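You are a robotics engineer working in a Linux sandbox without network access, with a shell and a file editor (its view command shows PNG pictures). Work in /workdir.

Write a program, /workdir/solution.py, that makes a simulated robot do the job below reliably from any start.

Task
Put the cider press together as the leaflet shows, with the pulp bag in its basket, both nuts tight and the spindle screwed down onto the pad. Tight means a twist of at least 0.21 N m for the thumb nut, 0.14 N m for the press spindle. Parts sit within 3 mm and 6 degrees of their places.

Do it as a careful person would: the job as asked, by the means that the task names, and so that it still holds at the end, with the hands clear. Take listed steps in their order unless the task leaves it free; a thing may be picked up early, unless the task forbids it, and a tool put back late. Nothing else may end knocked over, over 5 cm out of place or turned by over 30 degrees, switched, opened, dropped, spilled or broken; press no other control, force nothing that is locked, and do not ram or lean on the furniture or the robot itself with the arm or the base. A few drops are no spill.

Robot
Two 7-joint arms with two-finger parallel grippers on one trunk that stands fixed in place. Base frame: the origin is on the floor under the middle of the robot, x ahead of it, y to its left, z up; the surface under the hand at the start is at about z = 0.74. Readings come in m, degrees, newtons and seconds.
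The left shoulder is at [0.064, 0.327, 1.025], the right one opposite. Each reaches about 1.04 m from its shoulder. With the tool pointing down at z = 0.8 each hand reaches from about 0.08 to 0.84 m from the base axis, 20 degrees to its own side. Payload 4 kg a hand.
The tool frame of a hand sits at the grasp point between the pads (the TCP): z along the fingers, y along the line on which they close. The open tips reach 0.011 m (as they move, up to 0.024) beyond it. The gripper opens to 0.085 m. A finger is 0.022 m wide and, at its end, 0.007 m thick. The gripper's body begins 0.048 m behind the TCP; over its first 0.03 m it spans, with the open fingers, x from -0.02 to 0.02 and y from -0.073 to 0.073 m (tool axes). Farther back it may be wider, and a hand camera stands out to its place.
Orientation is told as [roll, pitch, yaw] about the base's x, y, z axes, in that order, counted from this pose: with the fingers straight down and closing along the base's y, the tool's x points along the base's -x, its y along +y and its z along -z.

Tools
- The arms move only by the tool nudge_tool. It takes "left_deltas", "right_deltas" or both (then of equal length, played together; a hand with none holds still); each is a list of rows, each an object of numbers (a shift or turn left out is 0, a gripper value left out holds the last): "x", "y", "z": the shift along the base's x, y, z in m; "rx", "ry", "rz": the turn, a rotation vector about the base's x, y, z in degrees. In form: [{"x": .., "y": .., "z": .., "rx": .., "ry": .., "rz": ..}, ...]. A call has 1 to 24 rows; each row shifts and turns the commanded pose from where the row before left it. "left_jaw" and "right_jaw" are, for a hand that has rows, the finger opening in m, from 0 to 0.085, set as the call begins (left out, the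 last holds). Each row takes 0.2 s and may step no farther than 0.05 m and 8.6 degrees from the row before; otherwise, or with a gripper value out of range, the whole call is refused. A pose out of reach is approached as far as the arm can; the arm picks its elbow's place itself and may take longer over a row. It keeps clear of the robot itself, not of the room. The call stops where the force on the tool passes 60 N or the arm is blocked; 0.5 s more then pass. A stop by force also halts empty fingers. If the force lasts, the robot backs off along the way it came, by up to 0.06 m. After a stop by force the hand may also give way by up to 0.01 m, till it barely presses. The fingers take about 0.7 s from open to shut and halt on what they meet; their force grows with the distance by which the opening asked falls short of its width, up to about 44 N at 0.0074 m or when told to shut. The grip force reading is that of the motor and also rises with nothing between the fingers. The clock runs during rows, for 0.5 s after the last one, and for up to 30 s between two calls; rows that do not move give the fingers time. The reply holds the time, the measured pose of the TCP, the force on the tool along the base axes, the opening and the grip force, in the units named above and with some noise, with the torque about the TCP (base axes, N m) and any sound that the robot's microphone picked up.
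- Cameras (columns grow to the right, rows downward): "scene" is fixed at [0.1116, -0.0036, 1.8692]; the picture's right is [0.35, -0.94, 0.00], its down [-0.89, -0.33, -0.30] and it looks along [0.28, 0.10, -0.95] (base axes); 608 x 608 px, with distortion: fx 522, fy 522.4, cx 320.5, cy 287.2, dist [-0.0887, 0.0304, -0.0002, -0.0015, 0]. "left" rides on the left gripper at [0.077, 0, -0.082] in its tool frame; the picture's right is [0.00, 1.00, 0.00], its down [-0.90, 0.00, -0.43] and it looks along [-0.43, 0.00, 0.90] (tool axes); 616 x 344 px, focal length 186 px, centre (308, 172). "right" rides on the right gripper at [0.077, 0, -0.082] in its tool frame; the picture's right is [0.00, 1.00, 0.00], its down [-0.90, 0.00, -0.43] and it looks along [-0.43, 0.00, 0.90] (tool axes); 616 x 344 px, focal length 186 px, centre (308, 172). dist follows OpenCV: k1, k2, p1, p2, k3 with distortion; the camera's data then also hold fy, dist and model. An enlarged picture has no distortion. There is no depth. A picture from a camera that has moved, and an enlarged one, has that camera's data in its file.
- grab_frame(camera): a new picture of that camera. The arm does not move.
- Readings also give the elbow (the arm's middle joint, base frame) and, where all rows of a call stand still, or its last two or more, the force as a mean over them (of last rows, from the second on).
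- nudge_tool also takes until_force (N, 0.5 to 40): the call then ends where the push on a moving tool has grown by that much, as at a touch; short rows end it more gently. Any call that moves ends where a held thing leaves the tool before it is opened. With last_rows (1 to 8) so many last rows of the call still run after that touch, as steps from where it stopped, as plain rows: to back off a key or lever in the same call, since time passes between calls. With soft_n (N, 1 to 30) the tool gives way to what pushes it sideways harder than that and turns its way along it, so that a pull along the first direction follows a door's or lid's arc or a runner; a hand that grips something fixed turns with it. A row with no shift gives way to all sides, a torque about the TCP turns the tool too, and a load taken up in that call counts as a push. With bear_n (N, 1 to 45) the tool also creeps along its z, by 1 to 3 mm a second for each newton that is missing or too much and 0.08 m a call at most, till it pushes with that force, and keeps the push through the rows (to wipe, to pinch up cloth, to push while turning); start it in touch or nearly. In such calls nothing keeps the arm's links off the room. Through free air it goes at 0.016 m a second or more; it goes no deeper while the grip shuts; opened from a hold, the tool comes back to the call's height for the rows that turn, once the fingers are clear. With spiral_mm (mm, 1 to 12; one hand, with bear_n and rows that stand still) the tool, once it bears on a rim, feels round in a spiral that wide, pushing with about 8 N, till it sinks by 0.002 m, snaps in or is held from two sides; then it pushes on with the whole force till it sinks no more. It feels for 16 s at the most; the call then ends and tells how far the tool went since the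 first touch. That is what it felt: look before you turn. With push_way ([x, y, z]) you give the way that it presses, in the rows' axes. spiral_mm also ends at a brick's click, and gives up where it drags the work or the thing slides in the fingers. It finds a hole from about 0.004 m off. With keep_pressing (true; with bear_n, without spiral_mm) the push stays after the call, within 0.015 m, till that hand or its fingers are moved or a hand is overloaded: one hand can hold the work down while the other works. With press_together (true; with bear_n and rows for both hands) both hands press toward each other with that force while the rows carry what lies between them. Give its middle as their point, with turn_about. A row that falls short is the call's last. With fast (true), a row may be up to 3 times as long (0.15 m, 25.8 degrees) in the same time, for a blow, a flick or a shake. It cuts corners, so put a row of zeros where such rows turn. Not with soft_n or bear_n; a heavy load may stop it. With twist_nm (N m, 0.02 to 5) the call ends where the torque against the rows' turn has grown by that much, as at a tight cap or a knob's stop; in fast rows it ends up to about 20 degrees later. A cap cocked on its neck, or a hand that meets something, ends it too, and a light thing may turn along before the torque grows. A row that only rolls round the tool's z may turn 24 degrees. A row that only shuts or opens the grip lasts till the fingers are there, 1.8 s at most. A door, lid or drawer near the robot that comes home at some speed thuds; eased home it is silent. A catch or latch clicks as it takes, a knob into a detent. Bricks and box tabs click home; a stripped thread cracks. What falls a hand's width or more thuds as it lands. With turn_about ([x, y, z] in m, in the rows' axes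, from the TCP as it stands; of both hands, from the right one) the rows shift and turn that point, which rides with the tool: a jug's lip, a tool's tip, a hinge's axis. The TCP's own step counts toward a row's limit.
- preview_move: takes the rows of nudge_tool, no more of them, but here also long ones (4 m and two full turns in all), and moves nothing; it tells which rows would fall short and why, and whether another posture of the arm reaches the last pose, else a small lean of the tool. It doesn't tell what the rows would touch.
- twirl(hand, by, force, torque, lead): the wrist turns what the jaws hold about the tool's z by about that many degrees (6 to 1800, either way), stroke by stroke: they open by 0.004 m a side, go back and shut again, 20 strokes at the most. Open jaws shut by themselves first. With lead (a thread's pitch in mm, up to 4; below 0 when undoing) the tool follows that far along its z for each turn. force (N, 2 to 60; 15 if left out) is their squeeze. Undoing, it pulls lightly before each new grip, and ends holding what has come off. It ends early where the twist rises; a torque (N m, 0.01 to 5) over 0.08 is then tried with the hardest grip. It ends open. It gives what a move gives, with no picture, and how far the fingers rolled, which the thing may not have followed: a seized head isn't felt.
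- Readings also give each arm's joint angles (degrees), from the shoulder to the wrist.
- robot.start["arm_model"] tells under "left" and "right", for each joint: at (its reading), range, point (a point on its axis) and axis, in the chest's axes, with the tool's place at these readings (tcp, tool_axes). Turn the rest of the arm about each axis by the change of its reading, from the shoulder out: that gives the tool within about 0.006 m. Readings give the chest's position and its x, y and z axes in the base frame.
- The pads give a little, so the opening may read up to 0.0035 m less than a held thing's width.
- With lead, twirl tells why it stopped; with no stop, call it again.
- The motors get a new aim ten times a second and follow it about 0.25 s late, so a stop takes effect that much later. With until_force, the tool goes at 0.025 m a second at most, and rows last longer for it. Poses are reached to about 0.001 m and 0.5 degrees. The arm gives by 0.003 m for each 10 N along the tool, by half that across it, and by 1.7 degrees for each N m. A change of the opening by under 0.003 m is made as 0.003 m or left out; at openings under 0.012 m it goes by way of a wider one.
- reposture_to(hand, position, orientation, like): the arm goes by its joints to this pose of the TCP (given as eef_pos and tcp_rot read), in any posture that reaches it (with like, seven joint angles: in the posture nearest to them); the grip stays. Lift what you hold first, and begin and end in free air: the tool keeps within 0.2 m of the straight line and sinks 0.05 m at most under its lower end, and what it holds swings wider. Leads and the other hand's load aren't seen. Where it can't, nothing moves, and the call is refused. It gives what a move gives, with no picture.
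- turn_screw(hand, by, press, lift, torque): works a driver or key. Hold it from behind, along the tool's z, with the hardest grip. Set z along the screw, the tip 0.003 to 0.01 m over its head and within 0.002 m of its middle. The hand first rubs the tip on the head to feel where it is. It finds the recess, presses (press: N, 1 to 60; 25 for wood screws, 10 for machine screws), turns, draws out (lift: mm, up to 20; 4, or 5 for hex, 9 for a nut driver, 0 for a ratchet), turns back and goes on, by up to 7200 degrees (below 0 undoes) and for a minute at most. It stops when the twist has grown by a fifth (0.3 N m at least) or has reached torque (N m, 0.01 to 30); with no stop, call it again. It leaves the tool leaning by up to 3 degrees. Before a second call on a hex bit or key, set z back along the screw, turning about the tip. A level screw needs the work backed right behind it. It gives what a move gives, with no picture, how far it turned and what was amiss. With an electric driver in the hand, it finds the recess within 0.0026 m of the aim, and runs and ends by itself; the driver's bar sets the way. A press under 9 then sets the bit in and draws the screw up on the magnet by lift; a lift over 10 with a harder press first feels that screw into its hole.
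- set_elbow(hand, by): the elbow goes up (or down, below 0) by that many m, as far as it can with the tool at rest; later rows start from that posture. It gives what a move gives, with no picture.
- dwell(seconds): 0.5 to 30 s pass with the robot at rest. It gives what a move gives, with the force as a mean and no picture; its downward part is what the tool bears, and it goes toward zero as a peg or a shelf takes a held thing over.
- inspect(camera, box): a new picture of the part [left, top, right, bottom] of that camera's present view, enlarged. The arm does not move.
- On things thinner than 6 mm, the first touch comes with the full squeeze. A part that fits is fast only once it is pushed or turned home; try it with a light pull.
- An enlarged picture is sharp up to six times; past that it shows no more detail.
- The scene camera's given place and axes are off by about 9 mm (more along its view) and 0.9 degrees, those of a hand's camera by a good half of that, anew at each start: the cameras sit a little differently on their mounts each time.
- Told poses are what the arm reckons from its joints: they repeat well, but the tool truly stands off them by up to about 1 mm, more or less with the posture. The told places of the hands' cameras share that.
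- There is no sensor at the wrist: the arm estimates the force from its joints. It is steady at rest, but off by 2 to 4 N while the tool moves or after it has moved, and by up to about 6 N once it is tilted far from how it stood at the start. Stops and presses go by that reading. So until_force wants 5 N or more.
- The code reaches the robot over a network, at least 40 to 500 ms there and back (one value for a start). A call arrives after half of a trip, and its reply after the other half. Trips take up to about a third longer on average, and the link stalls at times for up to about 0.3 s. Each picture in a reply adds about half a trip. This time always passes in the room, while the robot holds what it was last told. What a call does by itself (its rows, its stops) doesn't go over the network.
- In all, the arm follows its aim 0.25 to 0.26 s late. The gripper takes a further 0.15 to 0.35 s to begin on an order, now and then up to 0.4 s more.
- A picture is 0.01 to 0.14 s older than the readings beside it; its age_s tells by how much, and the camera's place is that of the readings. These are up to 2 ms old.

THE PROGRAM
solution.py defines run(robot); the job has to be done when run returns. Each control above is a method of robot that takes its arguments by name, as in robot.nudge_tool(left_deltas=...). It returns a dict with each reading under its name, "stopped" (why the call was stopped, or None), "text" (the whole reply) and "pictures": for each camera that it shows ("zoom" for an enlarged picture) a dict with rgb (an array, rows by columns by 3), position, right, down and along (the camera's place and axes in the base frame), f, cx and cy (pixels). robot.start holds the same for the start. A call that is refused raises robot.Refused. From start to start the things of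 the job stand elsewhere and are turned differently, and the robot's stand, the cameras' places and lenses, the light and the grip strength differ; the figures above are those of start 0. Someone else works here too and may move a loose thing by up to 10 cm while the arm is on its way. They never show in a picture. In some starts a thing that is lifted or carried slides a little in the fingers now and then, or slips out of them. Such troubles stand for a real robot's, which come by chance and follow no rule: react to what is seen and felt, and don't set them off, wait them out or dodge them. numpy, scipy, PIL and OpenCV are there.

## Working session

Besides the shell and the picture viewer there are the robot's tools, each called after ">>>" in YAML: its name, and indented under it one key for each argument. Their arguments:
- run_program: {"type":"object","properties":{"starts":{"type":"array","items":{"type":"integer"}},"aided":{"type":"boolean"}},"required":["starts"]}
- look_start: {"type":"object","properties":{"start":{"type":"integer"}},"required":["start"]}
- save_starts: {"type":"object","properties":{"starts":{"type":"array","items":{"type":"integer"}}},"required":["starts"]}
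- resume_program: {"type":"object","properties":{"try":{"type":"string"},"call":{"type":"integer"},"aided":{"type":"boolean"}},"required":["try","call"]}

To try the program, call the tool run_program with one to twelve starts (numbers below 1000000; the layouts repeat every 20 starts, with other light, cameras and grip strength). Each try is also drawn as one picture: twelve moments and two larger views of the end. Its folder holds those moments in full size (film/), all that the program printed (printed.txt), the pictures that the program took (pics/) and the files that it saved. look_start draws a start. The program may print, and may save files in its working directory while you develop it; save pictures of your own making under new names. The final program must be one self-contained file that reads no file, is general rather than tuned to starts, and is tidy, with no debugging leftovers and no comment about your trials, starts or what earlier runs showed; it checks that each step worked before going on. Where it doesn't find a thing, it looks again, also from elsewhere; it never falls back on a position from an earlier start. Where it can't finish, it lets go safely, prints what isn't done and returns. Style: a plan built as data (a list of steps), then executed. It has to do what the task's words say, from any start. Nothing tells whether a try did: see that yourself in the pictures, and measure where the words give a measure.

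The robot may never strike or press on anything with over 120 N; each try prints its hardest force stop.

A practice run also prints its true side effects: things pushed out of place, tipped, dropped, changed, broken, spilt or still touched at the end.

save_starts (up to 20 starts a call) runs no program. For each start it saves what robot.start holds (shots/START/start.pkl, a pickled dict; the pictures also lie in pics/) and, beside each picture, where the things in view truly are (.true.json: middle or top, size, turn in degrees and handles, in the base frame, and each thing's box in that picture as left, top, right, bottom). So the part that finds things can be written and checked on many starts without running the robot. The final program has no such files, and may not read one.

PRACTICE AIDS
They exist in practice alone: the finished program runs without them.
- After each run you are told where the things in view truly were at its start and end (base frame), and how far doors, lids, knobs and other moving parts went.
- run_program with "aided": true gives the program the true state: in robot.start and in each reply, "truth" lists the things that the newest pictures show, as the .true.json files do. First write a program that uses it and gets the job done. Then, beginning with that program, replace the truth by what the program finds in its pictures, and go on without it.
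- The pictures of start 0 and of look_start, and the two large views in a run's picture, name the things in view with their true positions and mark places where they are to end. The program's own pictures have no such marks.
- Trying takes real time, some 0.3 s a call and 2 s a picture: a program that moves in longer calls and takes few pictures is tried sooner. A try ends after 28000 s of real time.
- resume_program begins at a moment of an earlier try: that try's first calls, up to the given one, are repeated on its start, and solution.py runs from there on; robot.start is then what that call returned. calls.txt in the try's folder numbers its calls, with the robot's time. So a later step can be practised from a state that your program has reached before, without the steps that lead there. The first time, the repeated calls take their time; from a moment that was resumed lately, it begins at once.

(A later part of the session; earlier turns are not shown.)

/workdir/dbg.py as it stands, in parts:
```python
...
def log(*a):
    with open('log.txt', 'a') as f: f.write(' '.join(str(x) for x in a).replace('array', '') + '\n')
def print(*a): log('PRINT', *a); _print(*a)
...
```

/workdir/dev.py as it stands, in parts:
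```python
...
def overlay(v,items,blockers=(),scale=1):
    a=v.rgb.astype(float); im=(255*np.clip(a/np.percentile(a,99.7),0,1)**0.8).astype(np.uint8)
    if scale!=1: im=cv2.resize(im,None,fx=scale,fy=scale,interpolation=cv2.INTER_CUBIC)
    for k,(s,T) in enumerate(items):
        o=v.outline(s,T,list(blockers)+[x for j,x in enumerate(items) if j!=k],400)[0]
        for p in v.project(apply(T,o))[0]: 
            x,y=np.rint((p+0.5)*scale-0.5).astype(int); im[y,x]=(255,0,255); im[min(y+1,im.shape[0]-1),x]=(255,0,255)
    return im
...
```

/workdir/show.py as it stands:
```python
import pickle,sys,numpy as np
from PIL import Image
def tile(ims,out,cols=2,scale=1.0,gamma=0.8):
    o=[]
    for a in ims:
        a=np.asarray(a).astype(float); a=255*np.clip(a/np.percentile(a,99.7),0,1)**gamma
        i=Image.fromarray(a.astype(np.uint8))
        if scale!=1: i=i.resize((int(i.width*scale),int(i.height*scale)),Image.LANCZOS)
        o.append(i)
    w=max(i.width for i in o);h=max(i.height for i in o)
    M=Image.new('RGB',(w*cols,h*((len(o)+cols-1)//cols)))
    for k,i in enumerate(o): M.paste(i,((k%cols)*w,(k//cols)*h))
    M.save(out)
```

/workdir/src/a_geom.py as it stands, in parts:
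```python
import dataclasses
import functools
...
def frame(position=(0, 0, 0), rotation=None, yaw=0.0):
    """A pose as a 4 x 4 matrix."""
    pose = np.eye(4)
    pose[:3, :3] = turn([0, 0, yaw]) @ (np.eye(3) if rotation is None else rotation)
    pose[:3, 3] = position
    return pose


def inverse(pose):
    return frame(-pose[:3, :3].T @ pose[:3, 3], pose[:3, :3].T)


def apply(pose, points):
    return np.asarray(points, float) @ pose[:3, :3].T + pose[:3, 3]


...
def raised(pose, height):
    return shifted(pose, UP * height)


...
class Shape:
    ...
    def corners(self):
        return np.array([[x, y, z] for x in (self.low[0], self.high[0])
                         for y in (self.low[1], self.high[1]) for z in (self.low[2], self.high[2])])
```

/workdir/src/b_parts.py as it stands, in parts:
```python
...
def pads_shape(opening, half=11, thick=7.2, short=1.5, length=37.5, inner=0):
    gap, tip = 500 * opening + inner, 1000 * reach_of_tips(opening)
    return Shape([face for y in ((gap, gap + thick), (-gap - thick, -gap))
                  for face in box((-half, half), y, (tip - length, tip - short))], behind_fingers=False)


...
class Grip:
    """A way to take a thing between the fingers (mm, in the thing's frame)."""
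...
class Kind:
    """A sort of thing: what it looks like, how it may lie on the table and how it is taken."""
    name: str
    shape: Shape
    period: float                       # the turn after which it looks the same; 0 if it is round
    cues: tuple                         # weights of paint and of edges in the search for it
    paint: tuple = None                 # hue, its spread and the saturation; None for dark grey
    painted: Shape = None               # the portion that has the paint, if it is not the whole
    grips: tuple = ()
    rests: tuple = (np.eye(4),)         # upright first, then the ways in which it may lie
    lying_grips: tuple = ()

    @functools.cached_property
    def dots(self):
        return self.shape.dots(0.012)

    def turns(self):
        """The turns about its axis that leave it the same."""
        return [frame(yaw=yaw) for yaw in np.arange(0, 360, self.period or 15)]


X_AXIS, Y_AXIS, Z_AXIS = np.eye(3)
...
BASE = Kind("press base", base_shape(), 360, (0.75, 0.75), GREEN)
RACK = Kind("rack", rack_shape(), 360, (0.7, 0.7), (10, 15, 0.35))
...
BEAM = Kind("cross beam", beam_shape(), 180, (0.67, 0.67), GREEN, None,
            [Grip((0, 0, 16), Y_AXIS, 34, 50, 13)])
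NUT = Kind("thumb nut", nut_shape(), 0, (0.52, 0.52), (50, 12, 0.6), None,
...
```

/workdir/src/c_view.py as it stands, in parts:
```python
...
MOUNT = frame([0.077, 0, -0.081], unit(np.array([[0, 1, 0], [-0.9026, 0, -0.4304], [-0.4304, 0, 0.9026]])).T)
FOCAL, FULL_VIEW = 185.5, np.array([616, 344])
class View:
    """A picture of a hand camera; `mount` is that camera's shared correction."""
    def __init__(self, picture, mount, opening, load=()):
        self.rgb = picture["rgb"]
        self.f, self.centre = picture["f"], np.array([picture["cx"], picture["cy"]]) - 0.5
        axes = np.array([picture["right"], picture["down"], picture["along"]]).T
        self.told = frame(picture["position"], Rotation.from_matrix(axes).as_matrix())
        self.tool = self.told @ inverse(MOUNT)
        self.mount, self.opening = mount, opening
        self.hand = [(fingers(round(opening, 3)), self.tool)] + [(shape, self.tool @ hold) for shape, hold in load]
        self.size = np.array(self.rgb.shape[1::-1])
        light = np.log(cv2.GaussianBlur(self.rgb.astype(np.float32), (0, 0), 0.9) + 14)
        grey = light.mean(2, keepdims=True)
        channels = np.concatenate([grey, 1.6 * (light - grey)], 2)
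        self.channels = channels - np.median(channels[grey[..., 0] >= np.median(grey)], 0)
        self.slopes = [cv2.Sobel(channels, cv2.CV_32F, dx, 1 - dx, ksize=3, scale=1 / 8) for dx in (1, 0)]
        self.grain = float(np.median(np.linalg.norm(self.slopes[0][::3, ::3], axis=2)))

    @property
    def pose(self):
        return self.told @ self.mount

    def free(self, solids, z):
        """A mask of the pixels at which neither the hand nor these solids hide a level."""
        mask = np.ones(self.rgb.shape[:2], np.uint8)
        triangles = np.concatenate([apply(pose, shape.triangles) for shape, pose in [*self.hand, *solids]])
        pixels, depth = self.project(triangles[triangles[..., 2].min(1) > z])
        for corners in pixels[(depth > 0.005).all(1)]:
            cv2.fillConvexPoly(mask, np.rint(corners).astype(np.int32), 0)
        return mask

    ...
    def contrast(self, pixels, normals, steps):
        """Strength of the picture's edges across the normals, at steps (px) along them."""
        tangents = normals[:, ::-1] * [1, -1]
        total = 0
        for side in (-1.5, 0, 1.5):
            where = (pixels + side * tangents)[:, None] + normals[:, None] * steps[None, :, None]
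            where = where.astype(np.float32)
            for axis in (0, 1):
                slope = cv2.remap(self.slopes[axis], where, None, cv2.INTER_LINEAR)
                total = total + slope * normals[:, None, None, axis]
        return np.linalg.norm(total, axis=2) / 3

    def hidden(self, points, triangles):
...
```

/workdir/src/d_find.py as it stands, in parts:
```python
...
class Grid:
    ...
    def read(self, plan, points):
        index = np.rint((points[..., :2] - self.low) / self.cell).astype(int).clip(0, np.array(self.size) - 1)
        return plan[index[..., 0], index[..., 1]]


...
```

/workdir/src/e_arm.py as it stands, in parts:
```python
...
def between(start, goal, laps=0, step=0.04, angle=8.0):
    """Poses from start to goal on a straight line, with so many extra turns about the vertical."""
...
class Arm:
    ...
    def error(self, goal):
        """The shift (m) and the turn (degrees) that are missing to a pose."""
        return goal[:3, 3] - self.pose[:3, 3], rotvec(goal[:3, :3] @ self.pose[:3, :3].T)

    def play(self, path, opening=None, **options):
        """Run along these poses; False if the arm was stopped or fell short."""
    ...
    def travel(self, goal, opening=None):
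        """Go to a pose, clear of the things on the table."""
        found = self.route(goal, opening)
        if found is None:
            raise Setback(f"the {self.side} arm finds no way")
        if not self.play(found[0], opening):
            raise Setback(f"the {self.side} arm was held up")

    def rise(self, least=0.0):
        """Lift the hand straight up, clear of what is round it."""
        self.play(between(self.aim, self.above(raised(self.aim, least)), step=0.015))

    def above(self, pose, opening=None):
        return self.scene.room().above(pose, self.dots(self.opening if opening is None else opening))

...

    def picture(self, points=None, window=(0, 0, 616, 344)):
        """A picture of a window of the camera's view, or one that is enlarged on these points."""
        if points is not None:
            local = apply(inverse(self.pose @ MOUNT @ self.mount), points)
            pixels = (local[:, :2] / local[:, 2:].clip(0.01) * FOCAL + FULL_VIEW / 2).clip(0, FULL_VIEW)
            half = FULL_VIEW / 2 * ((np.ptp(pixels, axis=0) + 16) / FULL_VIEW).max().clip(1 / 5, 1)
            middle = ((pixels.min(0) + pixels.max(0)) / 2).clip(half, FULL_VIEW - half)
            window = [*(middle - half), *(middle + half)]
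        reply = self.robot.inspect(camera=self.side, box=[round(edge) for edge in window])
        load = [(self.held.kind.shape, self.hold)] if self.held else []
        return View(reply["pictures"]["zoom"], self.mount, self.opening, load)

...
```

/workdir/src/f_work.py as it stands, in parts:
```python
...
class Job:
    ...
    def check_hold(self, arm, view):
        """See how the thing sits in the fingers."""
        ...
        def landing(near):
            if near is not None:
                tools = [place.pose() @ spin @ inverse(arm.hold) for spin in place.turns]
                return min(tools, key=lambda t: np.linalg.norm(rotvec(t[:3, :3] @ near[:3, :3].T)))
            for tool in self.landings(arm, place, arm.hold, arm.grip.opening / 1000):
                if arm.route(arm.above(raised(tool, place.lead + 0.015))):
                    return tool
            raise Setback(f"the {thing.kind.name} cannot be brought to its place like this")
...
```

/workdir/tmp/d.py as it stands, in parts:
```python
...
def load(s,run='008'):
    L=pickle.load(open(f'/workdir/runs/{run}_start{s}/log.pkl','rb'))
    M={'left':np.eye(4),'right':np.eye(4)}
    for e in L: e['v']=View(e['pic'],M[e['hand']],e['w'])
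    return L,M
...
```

```bash
cd /workdir && cat src/f_work.py src/g_plan.py dbg.py build.py dev.py
```

```text
# ---------------------------------------------------------------- the work

@dataclasses.dataclass
class Place:
    """Where a thing is to be set down."""
    on: Thing
    seat: np.ndarray                    # its pose there, in the frame of what it goes on
    lead: float                         # how far above that the two first meet
    lean: float                         # how far the hand may lean there
    turns: list

    def pose(self):
        return self.on.pose @ self.seat if self.on else self.seat


@dataclasses.dataclass
class Grasp:
    arm: Arm
    grip: Grip
    tool: np.ndarray
    place: Place


class Job:
    def __init__(self, robot):
        self.scene = Scene()
        self.arms = [Arm(robot, side, self.scene) for side in ("left", "right")]
        self.views = []

    # ------------------------------------------------------------ looking

    def scan(self, arm, x=0.48, yaw=90):
        """Pictures of this arm's half of the table."""
        views = []
        for y in (0.47, 0.26, 0.04):
            pose = tool_pose([0, 0, 0], arm.sign * yaw, -12)
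            pose = shifted(pose, [x, arm.sign * y, 1.14] - apply(pose @ MOUNT, [0, 0, 0]))
            if arm.route(pose, 0.085):
                arm.travel(pose, 0.085)
                views.append(arm.picture(window=(90, 0, 526, 244)))
        return views

    def calibrate(self, arm, views):
        """Find how the camera sits on the hand, from the finger pads and from views round the base."""
        arm.jaws(0.06)
        pads = [arm.picture(window=(180, 165, 436, 308))]
        mount_by_pads(pads[0])
        base = self.scene.search(BASE, views)
        if base is None:
            raise Setback("the press base is not to be seen")
        middle, round_views = apply(base, [0, 0, 0.05]), []
        for yaw in (30, 130, 215, 300):
            if arm.face(middle, 0.33, arm.bearing(base) + arm.sign * yaw):
                round_views.append(arm.picture(apply(base, BASE.shape.corners() * [0.9, 0.9, 0.6])))
        arm.jaws(0.085)
        pads.append(arm.picture(window=(160, 160, 456, 325)))
        seen = [refine(BASE, base, [view], (), 12)[0] for view in round_views]
        base = mount_by_turns(round_views, seen)
        fit(BASE.shape, base, round_views + views[-1:], (3, 3, 1, 0, 0, 1), pad_views=pads, widths=(4, 3, 3, 2, 2, 1.5, 1.2, 1.2, 1.2))

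    def survey(self):
        """Calibrate the cameras and find all that is on the table."""
        for arm in self.arms:
            arm.go_home()
        for arm in self.arms:
            views = self.scan(arm)
            self.calibrate(arm, views)
            self.views += views
            arm.go_home()
        for kind, count in INVENTORY:
            while len(self.scene.of(kind)) < count and self.scene.add(kind, self.views):
                pass
        self.outline = cv2.convexHull(np.float32([t.pose[:2, 3] for t in self.scene.things if t.kind is not APPLE]))

    def locate(self, thing, views):
        """Find a thing in these views, near where it was."""
        scene = self.scene
        if thing.on:
            self.locate(thing.on, views)
            pose, share = refine(thing.kind, thing.pose, views, scene.solids(thing), 3)
            pose = pose if share > 0.3 else None
        else:
            grid = Grid(thing.pose[:2, 3] - 0.27, thing.pose[:2, 3] + 0.27, 0.003)
            pose = scene.search(thing.kind, views, grid, [thing, *scene.carried_by(thing)], thing.pose)
        if pose is None:
            raise Missing(thing)
        scene.move(thing, pose)

    def check_hold(self, arm, view):
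        """See how the thing sits in the fingers."""
        kind, pose = arm.held.kind, view.tool @ arm.hold
        axes = view.tool @ frame([0, 0, reach_of_tips(arm.opening) - arm.grip.depth / 2000])
        found = fit(kind.shape, pose, [view], (1.5, 0.5, 1.5, 1, 1.5, 0.5), axes)
        slid = sweep(kind.shape, pose, [view], (8, 0, 8, 0, 8, 0), axes)
        slid = fit(kind.shape, slid, [view], (1.5, 0.5, 1.5, 1, 1.5, 0.5), axes)
        arm.hold = inverse(view.tool) @ (slid if slid[1] > 1.08 * found[1] else found)[0]

    # ------------------------------------------------------------ choosing

    def landings(self, arm, place, hold, opening):
        """Tool poses that bring a thing to its place, best first."""
        room = self.scene.room()
        tools = [place.pose() @ spin @ inverse(hold) for spin in place.turns]
        tools = [t for t in tools if t[2, 2] < 0 and lean_of(t) <= place.lean]
        for tool in sorted(tools, key=lambda t: abs(arm.wrist_at(t) - 20)):
            if (room.gap(room.near, [tool], hand_dots(opening)[1]) > 0.004
                    and arm.reaches([raised(tool, place.lead + 0.06), tool])):
                yield tool

    def grasp_for(self, arm, thing, place, near=None):
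        """The best way for this arm to take a thing and bring it to a place, or None."""
        kind, options = thing.kind, []
        turns, grips = (kind.turns(), kind.grips) if upright(thing.pose) else ([np.eye(4)], kind.lying_grips)
        for (rank, grip), spin, flip in itertools.product(enumerate(grips), turns, (0, 180)):
            point = apply(thing.pose @ spin, np.array(grip.point) / 1000)
            across = (thing.pose @ spin)[:3, :3] @ grip.across
            depth = min(grip.depth / 1000, point[2] - TABLE - 0.0015)
            for order, pitch in enumerate(grip.pitches):
                tool = tool_pose(point, math.degrees(math.atan2(-across[0], across[1])) + flip, pitch)
                along = (depth - 0.011 * abs(math.sin(math.radians(pitch)))) / math.cos(math.radians(pitch))
                tool = tool @ frame([0, 0, along - reach_of_tips(grip.width / 1000)])
                cost = 60 * ((order + 1) // 2) + 10 * rank + abs(arm.wrist_at(tool) - 20)
                if near is not None:
                    cost = np.linalg.norm(rotvec(tool[:3, :3] @ near[:3, :3].T)) + 1000 * apart(tool, near)
                options.append((cost, len(options), grip, tool))
        room = self.scene.room(thing, *([thing.on] if thing.on else []))
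        for _, _, grip, tool in sorted(options):
            ends, rest = hand_dots(grip.opening / 1000)
            if room.gap(room.tight, [tool], ends) < 0.0005 or room.gap(room.near, [tool], rest) < 0.004:
                continue
            if next(self.landings(arm, place, inverse(tool) @ thing.pose, grip.opening / 1000), None) is None:
                continue
            if arm.reaches([raised(tool, 0.06), tool]):
                return Grasp(arm, grip, tool, place)
        return None

    def choose(self, thing, place):
        """A grasp that brings a thing to its place, or else a stage nearer to it."""
        arms = sorted(self.arms, key=lambda arm: np.linalg.norm(arm.shoulder - thing.pose[:3, 3]))
        for stage in itertools.chain([place], self.fixtures(thing), self.spots(thing, place, arms[0])):
            for arm in arms[:1 + (abs(thing.pose[1, 3]) < 0.2)]:
                grasp = self.grasp_for(arm, thing, stage)
                if grasp:
                    return grasp
        raise Setback(f"there is no way to take the {thing.kind.name}")

    def fixtures(self, thing):
        """Places in the rack where a lying thing can be stood up."""
        if thing.kind is SPINDLE and not upright(thing.pose):
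            for rack in self.scene.of(RACK):
                yield Place(rack, raised(RACK_HOLE, 0.004), 0.017, 60, [frame(yaw=yaw) for yaw in range(0, 360, 15)])

    def spots(self, thing, place, arm):
        """Free places on the table from which a thing could be taken better."""
        room = self.scene.room(thing)
        free = cv2.distanceTransform(np.uint8(room.tight < TABLE + 0.002), cv2.DIST_L2, 3) * room.grid.cell
        points = room.grid.points(TABLE)[::10, ::10].reshape(-1, 3)
        points = points[[cv2.pointPolygonTest(self.outline, tuple(p[:2]), False) > 0 for p in points]]
        merit = room.grid.read(free, points).clip(0, 0.13) - 0.3 * np.abs(
            np.linalg.norm(points[:, :2] - arm.shoulder[:2], axis=1) - 0.42) - 0.05 * np.abs(points[:, 1] - thing.pose[1, 3])
        middle = apply(thing.pose, thing.kind.shape.corners().mean(0) * UP) * [1, 1, 0]
        radius = np.linalg.norm((apply(thing.pose, thing.kind.dots) - middle)[:, :2], axis=1).max()
        merit -= room.grid.read(free, points) < radius + 0.02
        for _ in range(3):
            point = points[merit.argmax()]
            if merit.max() < -0.5:
                return
            merit -= np.linalg.norm(points - point, axis=1) < 0.1
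            for yaw in (0, 30, -30, 60, -60, 90, -90, 120, -120, 150, -150, 180):
                pose = frame(point * [1, 1, 0], yaw=yaw) @ frame(-middle) @ thing.pose
                there, thing.held = Thing(thing.kind, pose), True
                better = any(self.grasp_for(arm, there, stage) for stage in (place, *self.fixtures(there)))
                thing.held = False
                if better:
                    yield Place(None, pose, 0.0, 60, [np.eye(4)])

    # ------------------------------------------------------------ handling

    def take(self, thing, place):
        """Pick a thing up; gives the grasp, which tells where it goes."""
        grasp = self.choose(thing, place)
        for _ in range(4):
            arm, opening, before = grasp.arm, grasp.grip.opening / 1000, thing.pose
            for other in self.arms:
                if other is not arm and apart(other.aim, other.home) > 0.01:
                    other.go_home()
            if upright(thing.pose):
                arm.travel(arm.above(raised(grasp.tool, grasp.grip.depth / 1000 + 0.04), opening), opening)
                self.locate(thing, [arm.picture()])
            else:
                self.locate(thing, self.look_round(arm, thing))
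            if apart(before, thing.pose) < 0.012:
                grasp = self.grasp_for(arm, thing, grasp.place, grasp.tool)
                if grasp:
                    break
            grasp = self.choose(thing, place)
        else:
            raise Setback(f"the {thing.kind.name} does not keep still")
        self.close_on(thing, grasp)
        return grasp

    def look_round(self, arm, thing, distance=0.24):
        """Pictures of a thing from two sides."""
        middle, views = apply(thing.pose, thing.kind.shape.corners().mean(0)), []
        for yaw in (120, 230, 180, 60, 300):
            if len(views) < 2 and arm.face(middle, distance, arm.bearing(thing.pose) + arm.sign * yaw):
                views.append(arm.picture(middle + np.array([(-1, -1, 0), (-1, 1, 0), (1, -1, 0), (1, 1, 0)]) * 0.09))
        return views

    def close_on(self, thing, grasp):
        arm, grip, tool = grasp.arm, grasp.grip, grasp.tool
        mouth = raised(tool, grip.depth / 1000 + 0.008)
        if apart(arm.aim, tool) > 0.015 or np.linalg.norm(arm.error(tool)[1]) > 6:
            arm.travel(arm.above(mouth, grip.opening / 1000), grip.opening / 1000)
        arm.glide(at_height(tool, arm.aim[2, 3]), grip.opening / 1000)
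        touched = arm.feel(mouth, step=0.005) or arm.feel(tool)
        if touched and arm.pose[2, 3] - tool[2, 3] > 0.0025:
            arm.rise(0.02)
            raise Setback(f"the fingers met something on their way to the {thing.kind.name}")
        arm.settle(raised(tool, 0.001 * touched))
        arm.jaws(0.0)
        if abs(arm.opening + 0.001 - grip.width / 1000) > 0.004:
            arm.jaws(grip.opening / 1000)
            arm.rise(0.02)
            raise Setback(f"the fingers missed the {thing.kind.name}")
        hold = inverse(arm.pose) @ thing.pose
        hold[1, 3] -= apply(inverse(arm.pose) @ tool, [0, 0, 0])[1]
        arm.held, arm.hold, arm.grip, arm.held_width = thing, hold, grip, arm.opening
        thing.held, thing.on = True, None
        arm.rise(0.03)

    def line_up(self, arm, place, near=None):
        """Hold the thing over its place and look at both; gives the tool's pose for the seat."""
        thing = arm.held

        def landing(near):
            if near is not None:
                tools = [place.pose() @ spin @ inverse(arm.hold) for spin in place.turns]
                return min(tools, key=lambda t: np.linalg.norm(rotvec(t[:3, :3] @ near[:3, :3].T)))
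            for tool in self.landings(arm, place, arm.hold, arm.grip.opening / 1000):
                if arm.route(arm.above(raised(tool, place.lead + 0.015))):
                    return tool
            raise Setback(f"the {thing.kind.name} cannot be brought to its place like this")
        tool, views = landing(near), []
        for offset in ((0.025, 0.045, 0), (0.025, -0.045, 0)) if thing.kind is BEAM else ((0, 0, 0),):
            arm.travel(arm.above(raised(tool @ frame(offset), place.lead + 0.015)))
            points = [apply(pose, thing.kind.shape.corners()) for pose in (thing.pose, place.pose())]
            if place.on and place.on.kind is not RACK:
                points.append(apply(place.on.pose, place.on.kind.shape.corners() * [0.9, 0.9, 1]))
            views.append(arm.picture(np.concatenate(points)))
        self.check_hold(arm, views[-1])
        if place.on:
            pose, share = refine(place.on.kind, place.on.pose, views, self.scene.solids(place.on), 5)
            if share < 0.35:
                raise Missing(place.on)
            self.scene.move(place.on, pose)
        return landing(tool)

    def lower(self, arm, place, tool):
        """Bring the held thing down to its seat; True if it got there."""
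        arm.glide(at_height(tool, arm.aim[2, 3]))
        mouth = raised(tool, place.lead + 0.005)
        if not arm.feel(mouth, step=0.005):
            arm.settle(mouth)
            arm.feel(raised(arm.aim, -place.lead - 0.011), force=10, step=0.0025)
        slack = min(0.0035, place.lead / 2) if place.lead else 0.012
        if 0 < arm.pose[2, 3] - tool[2, 3] - slack < place.lead + 0.003:
            arm.play([arm.aim] * 2, bear_n=10, spiral_mm=3, push_way=[0, 0, -1])
            arm.aim = arm.pose
        return arm.pose[2, 3] - tool[2, 3] < slack

    def let_go(self, arm, on=None):
        thing, arm.held = arm.held, None
        thing.held, thing.on = False, on
        arm.jaws(arm.grip.opening / 1000)
        arm.rise(arm.grip.depth / 1000 + 0.035)

    def put(self, arm, place):
        """Set the held thing down at a place."""
        thing, tool = arm.held, None
        for _ in range(3):
            tool = self.line_up(arm, place, tool)
            if self.lower(arm, place, tool):
                self.let_go(arm, place.on)
                return
            arm.rise(0.01)
        raise Setback(f"the {thing.kind.name} does not go into its place")

    def fetch(self, thing, place):
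        """Get a thing into a hand in such a way that it can go to its place; gives that arm."""
        for _ in range(4):
            grasp = self.take(thing, place)
            if grasp.place is place:
                return grasp.arm
            self.put(grasp.arm, grasp.place)
        raise Setback(f"the {thing.kind.name} cannot be taken the right way")

    def fit_part(self, step):
        thing = next(t for t in self.scene.of(step.kind) if not t.fitted)
        place = Place(self.scene.of(step.on)[0], step.seat, step.lead, step.lean, step.kind.turns())
        arm = self.fetch(thing, place)
        self.put(arm, place)
        self.confirm(arm, thing, place)
        thing.fitted = True

    def confirm(self, arm, thing, place):
        """See that a thing sits where it belongs."""
        view = arm.picture(apply(thing.pose, thing.kind.shape.corners() * 1.2))
        seat = min((place.pose() @ spin for spin in place.turns),
                   key=lambda pose: np.linalg.norm(pose[:3, :3] - thing.pose[:3, :3]))
        pose, share = refine(thing.kind, seat, [view], self.scene.solids(thing), 4)
        self.scene.move(thing, pose)
        self.last = (seat, pose, share)
# ---------------------------------------------------------------- the plan

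@dataclasses.dataclass
class Step:
    text: str
    action: callable
    kind: Kind
    on: Kind
    seat: np.ndarray                    # the part's pose in the frame of what it goes on
    lead: float                         # how far above that the two first meet
    lean: float = 17                    # how far the hand may lean there


INVENTORY = [(BASE, 1), (LEAFLET, 1), (RACK, 1), (BEAM, 1), (RING, 1), (HOOP, 1), (PLATE, 1), (BAG, 1), (APPLE, 5),
             (NUT, 2), (PAD, 1), (SPINDLE, 1)]
PLAN = [
    Step("set the pocket ring round the boss", Job.fit_part, RING, BASE, frame([0, 0, 0.036]), 0.006),
    *[Step(f"stand stave {k + 1} in its pocket", Job.fit_part, STAVE, RING,
           frame(yaw=22.5 + 45 * k) @ frame([0.054, 0, 0.003], yaw=90), 0.021) for k in range(8)],
    Step("set the top hoop on the staves", Job.fit_part, HOOP, RING, frame([0, 0, 0.077]), 0.018),
    Step("put the pulp bag in the basket", Job.fit_part, BAG, BASE, frame([0, 0, 0.042]), 0.09),
    Step("lay the pressing plate on the bag", Job.fit_part, PLATE, BASE, frame([0, 0, 0.105]), 0.03),
    Step("set the pressure pad on the plate", Job.fit_part, PAD, PLATE, frame([0, 0, 0.023]), 0.007),
    Step("lay the cross beam over the studs", Job.fit_part, BEAM, BASE, frame([0, 0, 0.157]), 0.025),
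]

# ---- development harness
import pickle, time as _time, traceback, base64, zlib
np.set_printoptions(suppress=True, linewidth=200, precision=4)
_print = print
def log(*a):
    with open('log.txt', 'a') as f: f.write(' '.join(str(x) for x in a).replace('array', '') + '\n')
def print(*a): log('PRINT', *a); _print(*a)
PICS = []; STATE = {'n': 0, 'truth': None, 'job': None}
def short(v):
    if isinstance(v, list) and v and isinstance(v[0], dict):
        return f"{len(v)}r" + str([round(sum(r.get(k, 0) for r in v) * m, 1) for k, m in (('x', 1e3), ('y', 1e3), ('z', 1e3), ('rx', 1), ('ry', 1), ('rz', 1))]).replace(' ', '')
    return round(v, 4) if isinstance(v, float) else v
class Spy:
    def __init__(s, robot): s.r = robot; s.start = robot.start; s.Refused = robot.Refused; STATE['truth'] = robot.start.get('truth')
    def __getattr__(s, name):
        def call(**k):
            r = getattr(s.r, name)(**k); STATE['n'] += 1
            if r.get('truth'): STATE['truth'] = r['truth']
            h = k.get('hand') or k.get('camera') or ('left' if 'left_deltas' in k else 'right')
            t = f"  #{STATE['n']} {name[:6]} {h[0]} " + ' '.join(f"{a.replace(h + '_', '')}={short(v)}" for a, v in k.items() if a not in ('hand', 'camera', 'like', 'position', 'orientation'))
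            if h + '_eef_pos' in r:
                arm = [a for a in STATE['job'].arms if a.side == h][0]
                R = Rotation.from_euler('xyz', r[h + '_tcp_rot'], degrees=True).as_matrix() @ TOOL_DOWN
                t += f" t={r['time_s']} p={(1e3 * (r[h + '_eef_pos'] - arm.offset)).round(1)} e={(1e3 * (r[h + '_eef_pos'] - arm.offset - arm.aim[:3, 3])).round(1)}{rotvec(R @ arm.aim[:3, :3].T).round(1)} F={np.round(r[h + '_ft_force']).astype(int)} Tz={r[h + '_wrist_torque'][2]} w={r[h + '_gripper_width'] * 1e3:.1f} q={np.round(r[h + '_joint angles']).astype(int)}"
                extra = r['text'].split('chest axes')[-1].split('\n', 1)[-1]
                extra = ' | '.join(l for l in extra.split('\n') if l.strip() and not l.startswith('truth'))[:400]
                if r['stopped'] or extra: t += f" STOP={r['stopped']} {extra}"
            log(' '.join(t.split()).replace('[ ', '['))
            return r
        return call
def d6(a, b):
    D = inverse(a) @ b
    return np.r_[1e3 * D[:3, 3], rotvec(D[:3, :3])].round(1)
def true_of(thing):
    T = [t for t in STATE['truth'] or [] if t['name'] == thing.kind.name and 'centre' in t]
    if not T: return ''
    c = apply(thing.pose, thing.kind.shape.corners().mean(0) * ([1, 1, 1] if thing.kind is BASE else UP)); t = min(T, key=lambda t: np.linalg.norm(t['centre'] - c))
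    return f"true-est {(1e3 * (t['centre'] - c)).round(1)} yaw {wrap(t['yaw'] - yaw_of(thing.pose), thing.kind.period or 1):.1f} tilt {t.get('tilt')} c {t['centre']}"
def after(cls, name, fn):
    old = getattr(cls, name)
    def new(s, *a, **k):
        t0 = _time.process_time(); pre = fn.pre(s, *a, **k) if hasattr(fn, 'pre') else None
        r = old(s, *a, **k); fn(s, r, pre, _time.process_time() - t0, *a, **k); return r
    setattr(cls, name, new)
def _pic(s, v, pre, dt, *a, **k):
    PICS.append(dict(n=STATE['n'], hand=s.side, jpg=cv2.imencode('.png', v.rgb)[1], f=v.f, centre=v.centre, told=v.told, mount=s.mount.copy(), w=s.opening, held=s.held and (s.held.kind.name, s.hold),
                     things=[(t.kind.name, t.pose.copy(), t.held) for t in s.scene.things], truth=STATE['truth']))
after(Arm, 'picture', _pic)
after(Job, 'calibrate', lambda s, r, pre, dt, arm, v: log('CAL', arm.side, d6(np.eye(4), arm.mount), np.round(rotvec(arm.mount[:3, :3]), 2), f'{dt:.1f}s'))
after(Job, 'survey', lambda s, r, pre, dt: [log('FOUND', t.kind.name, t.pose[:3, 3].round(3), round(yaw_of(t.pose)), round(lean_of(t.pose)), true_of(t)) for t in s.scene.things if t.kind is not STAVE])
def _loc(s, r, pre, dt, t, v): log('LOCATE', t.kind.name, d6(pre, t.pose), true_of(t), f'{dt:.1f}s')
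_loc.pre = lambda s, t, v: t.pose
after(Job, 'locate', _loc)
def _hold(s, r, pre, dt, arm, v): log('HOLD', d6(np.eye(4), frame([0, 0, -0.018]) @ arm.hold @ inverse(pre) @ frame([0, 0, 0.018])), true_of(Thing(arm.held.kind, v.tool @ arm.hold)))
_hold.pre = lambda s, arm, v: arm.hold
after(Job, 'check_hold', _hold)
after(Job, 'choose', lambda s, g, pre, dt, t, p: log('CHOOSE', t.kind.name, g.arm.side, g.grip.point, 'yaw', round(yaw_of(g.tool)), 'lean', round(lean_of(g.tool)), 'final' if g.place is p else ('stage', g.place.pose()[:3, 3]), f'{dt:.1f}s'))
after(Job, 'lower', lambda s, r, pre, dt, arm, p, tool: log('LOWER', r, (1e3 * (arm.pose[:3, 3] - tool[:3, 3])).round(1)))
after(Job, 'confirm', lambda s, r, pre, dt, arm, t, p: log('CONFIRM', t.kind.name, d6(s.last[0], s.last[1]), round(s.last[2], 2), true_of(t)))
_refine = refine
def refine(kind, pose, views, blockers, span=8):
    p, sh = _refine(kind, pose, views, blockers, span)
    if STATE.get('verbose'): log('   refine', kind.name, d6(pose, p), round(sh, 2))
    return p, sh
KINDS = {k.name: k for k in list(globals().values()) if isinstance(k, Kind)}
def snapshot(job, k):
    T = job.scene.things
    return dict(k=k, n=STATE['n'], fence=job.scene.fence, outline=job.outline, things=[(t.kind.name, t.pose, T.index(t.on) if t.on else None, t.fitted) for t in T],
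                arms=[dict(mount=a.mount, offset=a.offset, aim=a.aim) for a in job.arms], start=STATE['start'])
RESUME = None
def prepare(robot):
    spy = Spy(robot); snap = RESUME and pickle.loads(zlib.decompress(base64.b64decode(RESUME)))
    if snap: spy.start = snap['start']
    STATE['start'] = {k: v for k, v in spy.start.items() if k not in ('pictures', 'truth', 'text')}
    STATE['start']['pictures'] = {h: {**spy.start['pictures'][h], 'rgb': np.zeros((9, 9, 3), np.uint8)} for h in ('left', 'right')}
    job = STATE['job'] = Job(spy)
    if snap:
        STATE['n'] = snap['n']; job.scene.fence = snap['fence']; job.outline = snap['outline']
        job.scene.things = [Thing(KINDS[n], p, None, False, f) for n, p, o, f in snap['things']]
        for t, (n, p, o, f) in zip(job.scene.things, snap['things']): t.on = None if o is None else job.scene.things[o]
        for a, d in zip(job.arms, snap['arms']):
            a.mount[:] = d['mount']; a.offset = d['offset']; a.aim = d['aim']
        r = robot.start if 'left_eef_pos' in robot.start else spy.dwell(seconds=0.5)
        for a in job.arms: a.note(r)
    return job, snap
def run(robot):
    job, snap = prepare(robot); snaps = {}
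    try:
        if not snap: job.survey()
        STATE['verbose'] = True
        for k, step in enumerate(PLAN):
            if snap and k < snap['k']: continue
            snaps[k] = snapshot(job, k)
            if k >= LAST: break
            log('STEP', k, step.text, 'after call', STATE['n'])
            step.action(job, step)
        else: snaps[len(PLAN)] = snapshot(job, len(PLAN))
        extra(job)
    except Exception:
        log(traceback.format_exc()); _print(traceback.format_exc()[-600:])
    pickle.dump(dict(pics=PICS, snaps=snaps), open('log.pkl', 'wb'))
LAST = 99
def extra(job): pass
#!/usr/bin/env python3
"""build.py [final] | [last=K] [resume=runs/xxx:K] [extra=file]"""
import sys,glob,pickle,zlib,base64
a=dict(x.split('=') if '=' in x else (x,1) for x in sys.argv[1:])
s='\n'.join(open(f).read() for f in sorted(glob.glob('/workdir/src/[a-z]_*.py')))
if 'final' not in a:
    s+=open('/workdir/dbg.py').read()
    if 'last' in a: s+=f"\nLAST={a['last']}\n"
    if 'resume' in a:
        d,k=a['resume'].split(':'); sn=pickle.load(open(d+'/log.pkl','rb'))['snaps'][int(k)]
        s+=f"\nRESUME={base64.b64encode(zlib.compress(pickle.dumps(sn)))!r}\n"; print('resume at call',sn['n'])
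    if 'extra' in a: s+=open(a['extra']).read()
open('/workdir/solution.py','w').write(s); compile(s,'solution.py','exec')
import glob,pickle,sys
for f in sorted(glob.glob('/workdir/src/[a-y]_*.py')): exec(compile(open(f).read(),f,'exec'))
from show import tile
np.set_printoptions(precision=4,suppress=True,linewidth=160)
def overlay(v,items,blockers=(),scale=1):
    a=v.rgb.astype(float); im=(255*np.clip(a/np.percentile(a,99.7),0,1)**0.8).astype(np.uint8)
    if scale!=1: im=cv2.resize(im,None,fx=scale,fy=scale,interpolation=cv2.INTER_CUBIC)
    for k,(s,T) in enumerate(items):
        o=v.outline(s,T,list(blockers)+[x for j,x in enumerate(items) if j!=k],400)[0]
        for p in v.project(apply(T,o))[0]: 
            x,y=np.rint((p+0.5)*scale-0.5).astype(int); im[y,x]=(255,0,255); im[min(y+1,im.shape[0]-1),x]=(255,0,255)
    return im
def crop(v,im,s,T,pad=15):
    p=v.project(apply(T,s.corners()))[0]; a=np.clip(p.min(0)-pad,0,v.size-2).astype(int); b=np.clip(p.max(0)+pad,a+2,v.size).astype(int)
    return im[a[1]:b[1],a[0]:b[0]]
```

```bash
cd /workdir && cat >> dev.py <<'EOF'
KINDS = {k.name: k for k in list(globals().values()) if isinstance(k, Kind)}
def logpics(run):
    return {p['n']: p for p in pickle.load(open(f'/workdir/runs/{run}/log.pkl', 'rb'))['pics']}
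def as_view(p, mount=None):
    t = p['told']
    pic = dict(rgb=cv2.imdecode(p['jpg'], 1), f=p['f'], cx=p['centre'][0] + .5, cy=p['centre'][1] + .5, right=t[:3, 0], down=t[:3, 1], along=t[:3, 2], position=t[:3, 3])
    return View(pic, p['mount'].copy() if mount is None else mount, p['w'], [(KINDS[p['held'][0]].shape, p['held'][1])] if p['held'] else [])
def drawn(p, scale=1, names=None, pads=True):
    v = as_view(p)
    items = [(KINDS[n].shape, v.tool @ p['held'][1] if h and p['held'] else T) for n, T, h in p['things'] if names is None or n in names]
    return overlay(v, items + [(pads_shape(v.opening), v.tool)] * pads, scale=scale)
EOF
cat > tmp/v1.py <<'EOF'
from dev import *
P=logpics('010_start4')
print(P.keys(), P[79]['truth'][:3])
tile([drawn(P[n]) for n in (68,79,90,101)],'tmp/o.png',2,1,1)
print(as_view(P[79]).rgb.shape)
EOF
./py tmp/v1.py
```

```text
dict_keys([6, 8, 10, 12, 14, 16, 18, 20, 22, 25, 27, 29, 31, 33, 35, 37, 39, 41, 45, 56, 66, 68, 79, 90, 101]) [{'name': 'press base', 'centre': [0.397, -0.035, 0.831], 'size': [0.27, 0.207, 0.182], 'yaw': 179.0, 'tilt': 0, 'foot_top_z': [0.74, 0.922]}, {'name': 'pocket ring', 'centre': [0.396, -0.046, 0.788], 'size': [0.135, 0.135, 0.024], 'yaw': -91.0, 'tilt': 0, 'foot_top_z': [0.776, 0.8]}, {'name': 'stave', 'centre': [0.446, -0.025, 0.86], 'size': [0.033, 0.009, 0.092], 'yaw': -69.0, 'tilt': 0, 'foot_top_z': [0.814, 0.906]}]
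(344, 616, 3)
```

View /workdir/tmp/o.png

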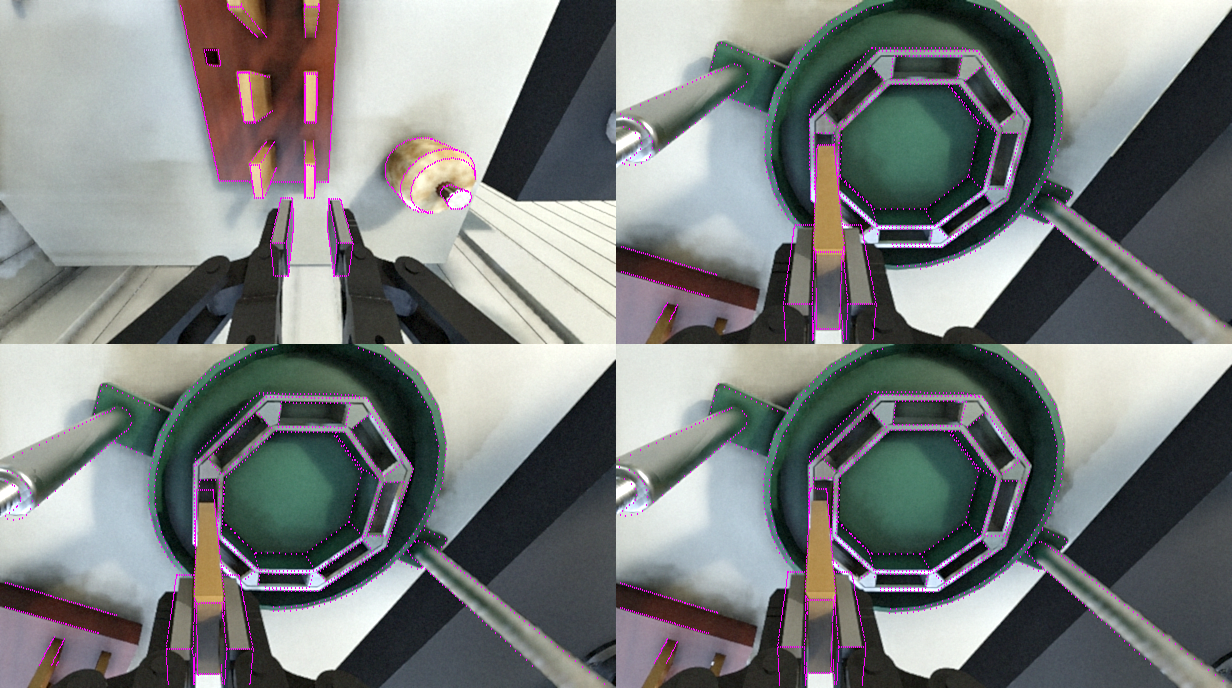

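```bash
cd /workdir && python3 - <<'EOF'
import re
def sub(f,a,b,c=1):
    s=open(f).read(); assert a in s,(f,a); open(f,'w').write(s.replace(a,b,c))
sub('src/a_geom.py','import dataclasses','import copy\nimport dataclasses')
sub('src/c_view.py','''        self.slopes = [cv2.Sobel(channels, cv2.CV_32F, dx, 1 - dx, ksize=3, scale=1 / 8) for dx in (1, 0)]
        self.grain = float(np.median(np.linalg.norm(self.slopes[0][::3, ::3], axis=2)))
''','''        self.slopes = [[cv2.Sobel(channels, cv2.CV_32F, dx, 1 - dx, ksize=3, scale=1 / 8) for dx in (1, 0)]]
        self.grain = float(np.median(np.linalg.norm(self.slopes[0][0][::3, ::3], axis=2)))
''')
sub('src/c_view.py','''    def free(self''','''    def shared_with(self, other):
        """This view with only the edges that another has too: those of what rides with the hand."""
        view = copy.copy(self)
        view.slopes = self.slopes + other.slopes
        return view

    def free(self''')
sub('src/c_view.py','''        total = 0
        for side in (-1.5, 0, 1.5):
            where = (pixels + side * tangents)[:, None] + normals[:, None] * steps[None, :, None]
            where = where.astype(np.float32)
            for axis in (0, 1):
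                slope = cv2.remap(self.slopes[axis], where, None, cv2.INTER_LINEAR)
                total = total + slope * normals[:, None, None, axis]
        return np.linalg.norm(total, axis=2) / 3
''','''        rows = [np.float32((pixels + side * tangents)[:, None] + normals[:, None] * steps[None, :, None])
                for side in (-1.5, 0, 1.5)]
        totals = [sum(cv2.remap(slopes[axis], where, None, cv2.INTER_LINEAR) * normals[:, None, None, axis]
                      for where in rows for axis in (0, 1)) for slopes in self.slopes]
        return np.linalg.norm(totals, axis=3).min(0) / 3
''')
sub('src/e_arm.py','''    def picture(self, points=None, window=(0, 0, 616, 344)):
        """A picture of a window of the camera's view, or one that is enlarged on these points."""
        if points is not None:
            local = apply(inverse(self.pose @ MOUNT @ self.mount), points)
            pixels = (local[:, :2] / local[:, 2:].clip(0.01) * FOCAL + FULL_VIEW / 2).clip(0, FULL_VIEW)
            half = FULL_VIEW / 2 * ((np.ptp(pixels, axis=0) + 16) / FULL_VIEW).max().clip(1 / 5, 1)
            middle = ((pixels.min(0) + pixels.max(0)) / 2).clip(half, FULL_VIEW - half)
            window = [*(middle - half), *(middle + half)]
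        reply''','''    def window_on(self, points, tool=None):
        """The part of the camera's view that holds these points."""
        local = apply(inverse((self.pose if tool is None else tool) @ MOUNT @ self.mount), points)
        pixels = (local[:, :2] / local[:, 2:].clip(0.01) * FOCAL + FULL_VIEW / 2).clip(0, FULL_VIEW)
        half = FULL_VIEW / 2 * ((np.ptp(pixels, axis=0) + 20) / FULL_VIEW).max().clip(1 / 5, 1)
        middle = ((pixels.min(0) + pixels.max(0)) / 2).clip(half, FULL_VIEW - half)
        return [*(middle - half), *(middle + half)]

    def picture(self, window=(0, 0, *FULL_VIEW)):
        """A picture of a part of the camera's view."""
        reply''')
sub('src/e_arm.py','''        self.play(between(self.aim, self.above(raised(self.aim, least)), step=0.015))
''','''        self.play(between(self.aim, self.above(raised(self.aim, least)), step=0.015))
        if np.linalg.norm(self.error(self.aim)[0]) > 0.0013:
            self.aim = self.pose
''')
sub('src/e_arm.py','''        for _ in range(4):
            shift, spin = self.error(goal)
            if np.linalg.norm(shift[:2]) < 0.0004 and abs(shift[2]) < 0.001 and np.linalg.norm(spin) < 0.3:''','''        for count in range(4):
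            shift, spin = self.error(goal)
            slack = 1 + count / 3
            if np.linalg.norm(shift * [1, 1, 0.4]) < 0.0004 * slack and np.linalg.norm(spin) < 0.35 * slack:''')
s=open('src/f_work.py').read()
s=s.replace('picture(window=(','picture((')
s=s.replace("arm.picture(apply(base, BASE.shape.corners() * [0.9, 0.9, 0.6]))","arm.picture(arm.window_on(apply(base, BASE.shape.corners() * [0.9, 0.9, 0.6])))")
s=s.replace("views.append(arm.picture(middle + np.array([(-1, -1, 0), (-1, 1, 0), (1, -1, 0), (1, 1, 0)]) * 0.09))","square = middle + np.array([(-1, -1, 0), (-1, 1, 0), (1, -1, 0), (1, 1, 0)]) * 0.09\n                views.append(arm.picture(arm.window_on(square)))")
s=s.replace("arm.picture(apply(thing.pose, thing.kind.shape.corners() * 1.2))","arm.picture(arm.window_on(apply(thing.pose, thing.kind.shape.corners() * 1.2)))")
a=s.index("        tool, views = landing(near), []"); b=s.index("        if place.on:\n            pose, share")
s=s[:a]+'''        tool = landing(near)
        over = raised(tool, place.lead + 0.015)
        stands = [arm.above(over @ frame(offset)) for offset in thing.kind.stands]
        points = [apply(pose, thing.kind.shape.corners()) for pose in (stands[-1] @ arm.hold, place.pose())]
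        if place.on and place.on.kind is not RACK:
            points.append(apply(place.on.pose, place.on.kind.shape.corners() * [0.9, 0.9, 1]))
        window, views = arm.window_on(np.concatenate(points), stands[-1]), []
        for stand in stands:
            arm.travel(stand)
            views.append(arm.picture(window))
        self.check_hold(arm, views[1].shared_with(views[0]))
'''+s[b:]
open('src/f_work.py','w').write(s)
sub('src/b_parts.py','''    lying_grips: tuple = ()
''','''    lying_grips: tuple = ()
    stands: tuple = ((0.013, 0.011, -0.006), (0, 0, 0))     # from where the hand looks at its place (tool axes)
''')
sub('src/b_parts.py','''[Grip((0, 0, 16), Y_AXIS, 34, 50, 13)])''','''[Grip((0, 0, 16), Y_AXIS, 34, 50, 13)], stands=((0.025, 0.045, 0), (0.015, -0.045, 0)))''')
sub('dbg.py',"extra = r['text'].split('chest axes')[-1].split('\\n', 1)[-1]","extra = (r['text'].split('chest axes')[-1] + '\\n').split('\\n', 1)[-1]")
sub('dbg.py','''t += f" STOP={r['stopped']} {extra}"''','''t += f" STOP={(r['stopped'] or '').replace('the force on the tool changed by as much as was', 'felt')[:90]} {extra}"''')
EOF
./build.py resume=runs/010_start4:1 && cat runs/010_start4/calls.txt | sed -n '60,70p' | cut -c1-150
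```

```text
resume at call 66
60 104.2 s nudge_tool
61 105.0 s nudge_tool
62 105.8 s nudge_tool
63 107.8 s nudge_tool
64 109.0 s nudge_tool
65 111.0 s nudge_tool
66 111.1 s inspect
67 115.0 s nudge_tool
68 115.0 s inspect
69 117.4 s nudge_tool
70 119.4 s nudge_tool
```

>>> resume_program:
  try: "runs/010_start4"
  call: 66
  aided: true

```text
start 4: the program ran to its end; ended at 582 s after 271 calls; force stops 0; side effects: cp pad is still touched; picture: runs/011_start4/film.png
truly, at the start (base frame, m): press base middle [0.397, -0.035, 0.831], turned 179.0 degrees; pocket ring middle [0.341, 0.22, 0.752], turned -82.0 degrees; stave middle [0.475, 0.375, 0.792], turned -91.0 degrees; stave middle [0.474, 0.309, 0.792], turned -91.0 degrees; stave middle [0.474, 0.243, 0.792], turned -91.0 degrees; stave middle [0.473, 0.177, 0.792], turned -91.0 degrees; stave middle [0.52, 0.375, 0.792], turned -91.0 degrees; stave middle [0.519, 0.309, 0.792], turned -91.0 degrees; stave middle [0.519, 0.243, 0.792], turned -91.0 degrees; stave middle [0.518, 0.177, 0.792], turned -91.0 degrees; top hoop middle [0.388, -0.29, 0.75], turned 79.0 degrees; pulp bag middle [0.333, 0.401, 0.784], turned -51.0 degrees; pressing plate middle [0.338, -0.518, 0.755], turned -56.0 degrees; pressure pad middle [0.639, -0.162, 0.748], turned 69.0 degrees; cross beam middle [0.529, -0.312, 0.748], turned -81.0 degrees; thumb nut middle [0.62, -0.306, 0.747], turned -24.0 degrees
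truly, at the end (base frame, m): press base middle [0.397, -0.035, 0.831], turned 179.0 degrees; pocket ring middle [0.396, -0.046, 0.788], turned -91.0 degrees; stave middle [0.445, -0.026, 0.826], turned -68.0 degrees; stave middle [0.416, 0.001, 0.826], turned -23.0 degrees; stave middle [0.377, 0.002, 0.826], turned -158.0 degrees; stave middle [0.347, -0.025, 0.826], turned -113.0 degrees; stave middle [0.344, -0.067, 0.826], turned -68.0 degrees; stave middle [0.374, -0.098, 0.826], turned -23.0 degrees; stave middle [0.417, -0.099, 0.826], turned -158.0 degrees; stave middle [0.446, -0.067, 0.826], turned -112.0 degrees; top hoop middle [0.395, -0.051, 0.865], turned 134.0 degrees; pulp bag middle [0.395, -0.048, 0.826], turned -125.0 degrees; pressing plate middle [0.396, -0.055, 0.863], turned -6.0 degrees; pressure pad middle [0.395, -0.057, 0.89], turned 84.0 degrees; cross beam middle [0.529, -0.312, 0.748], turned -81.0 degrees; thumb nut middle [0.62, -0.306, 0.747], turned -24.0 degrees
Traceback (most recent call last):
  File "solution.py", line 1511, in run
    step.action(job, step)
    ~~~~~~~~~~~^^^^^^^^^^^
  File "solution.py", line 1377, in fit_part
    self.put(arm, place)
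    ~~~~~~~~^^^^^^^^^^^^
  File "solution.py", line 1362, in put
    raise Setback(f"the {thing.kind.name} does not go into its place")
<run_path>.Setback: the pressure pad does not go into its place
```

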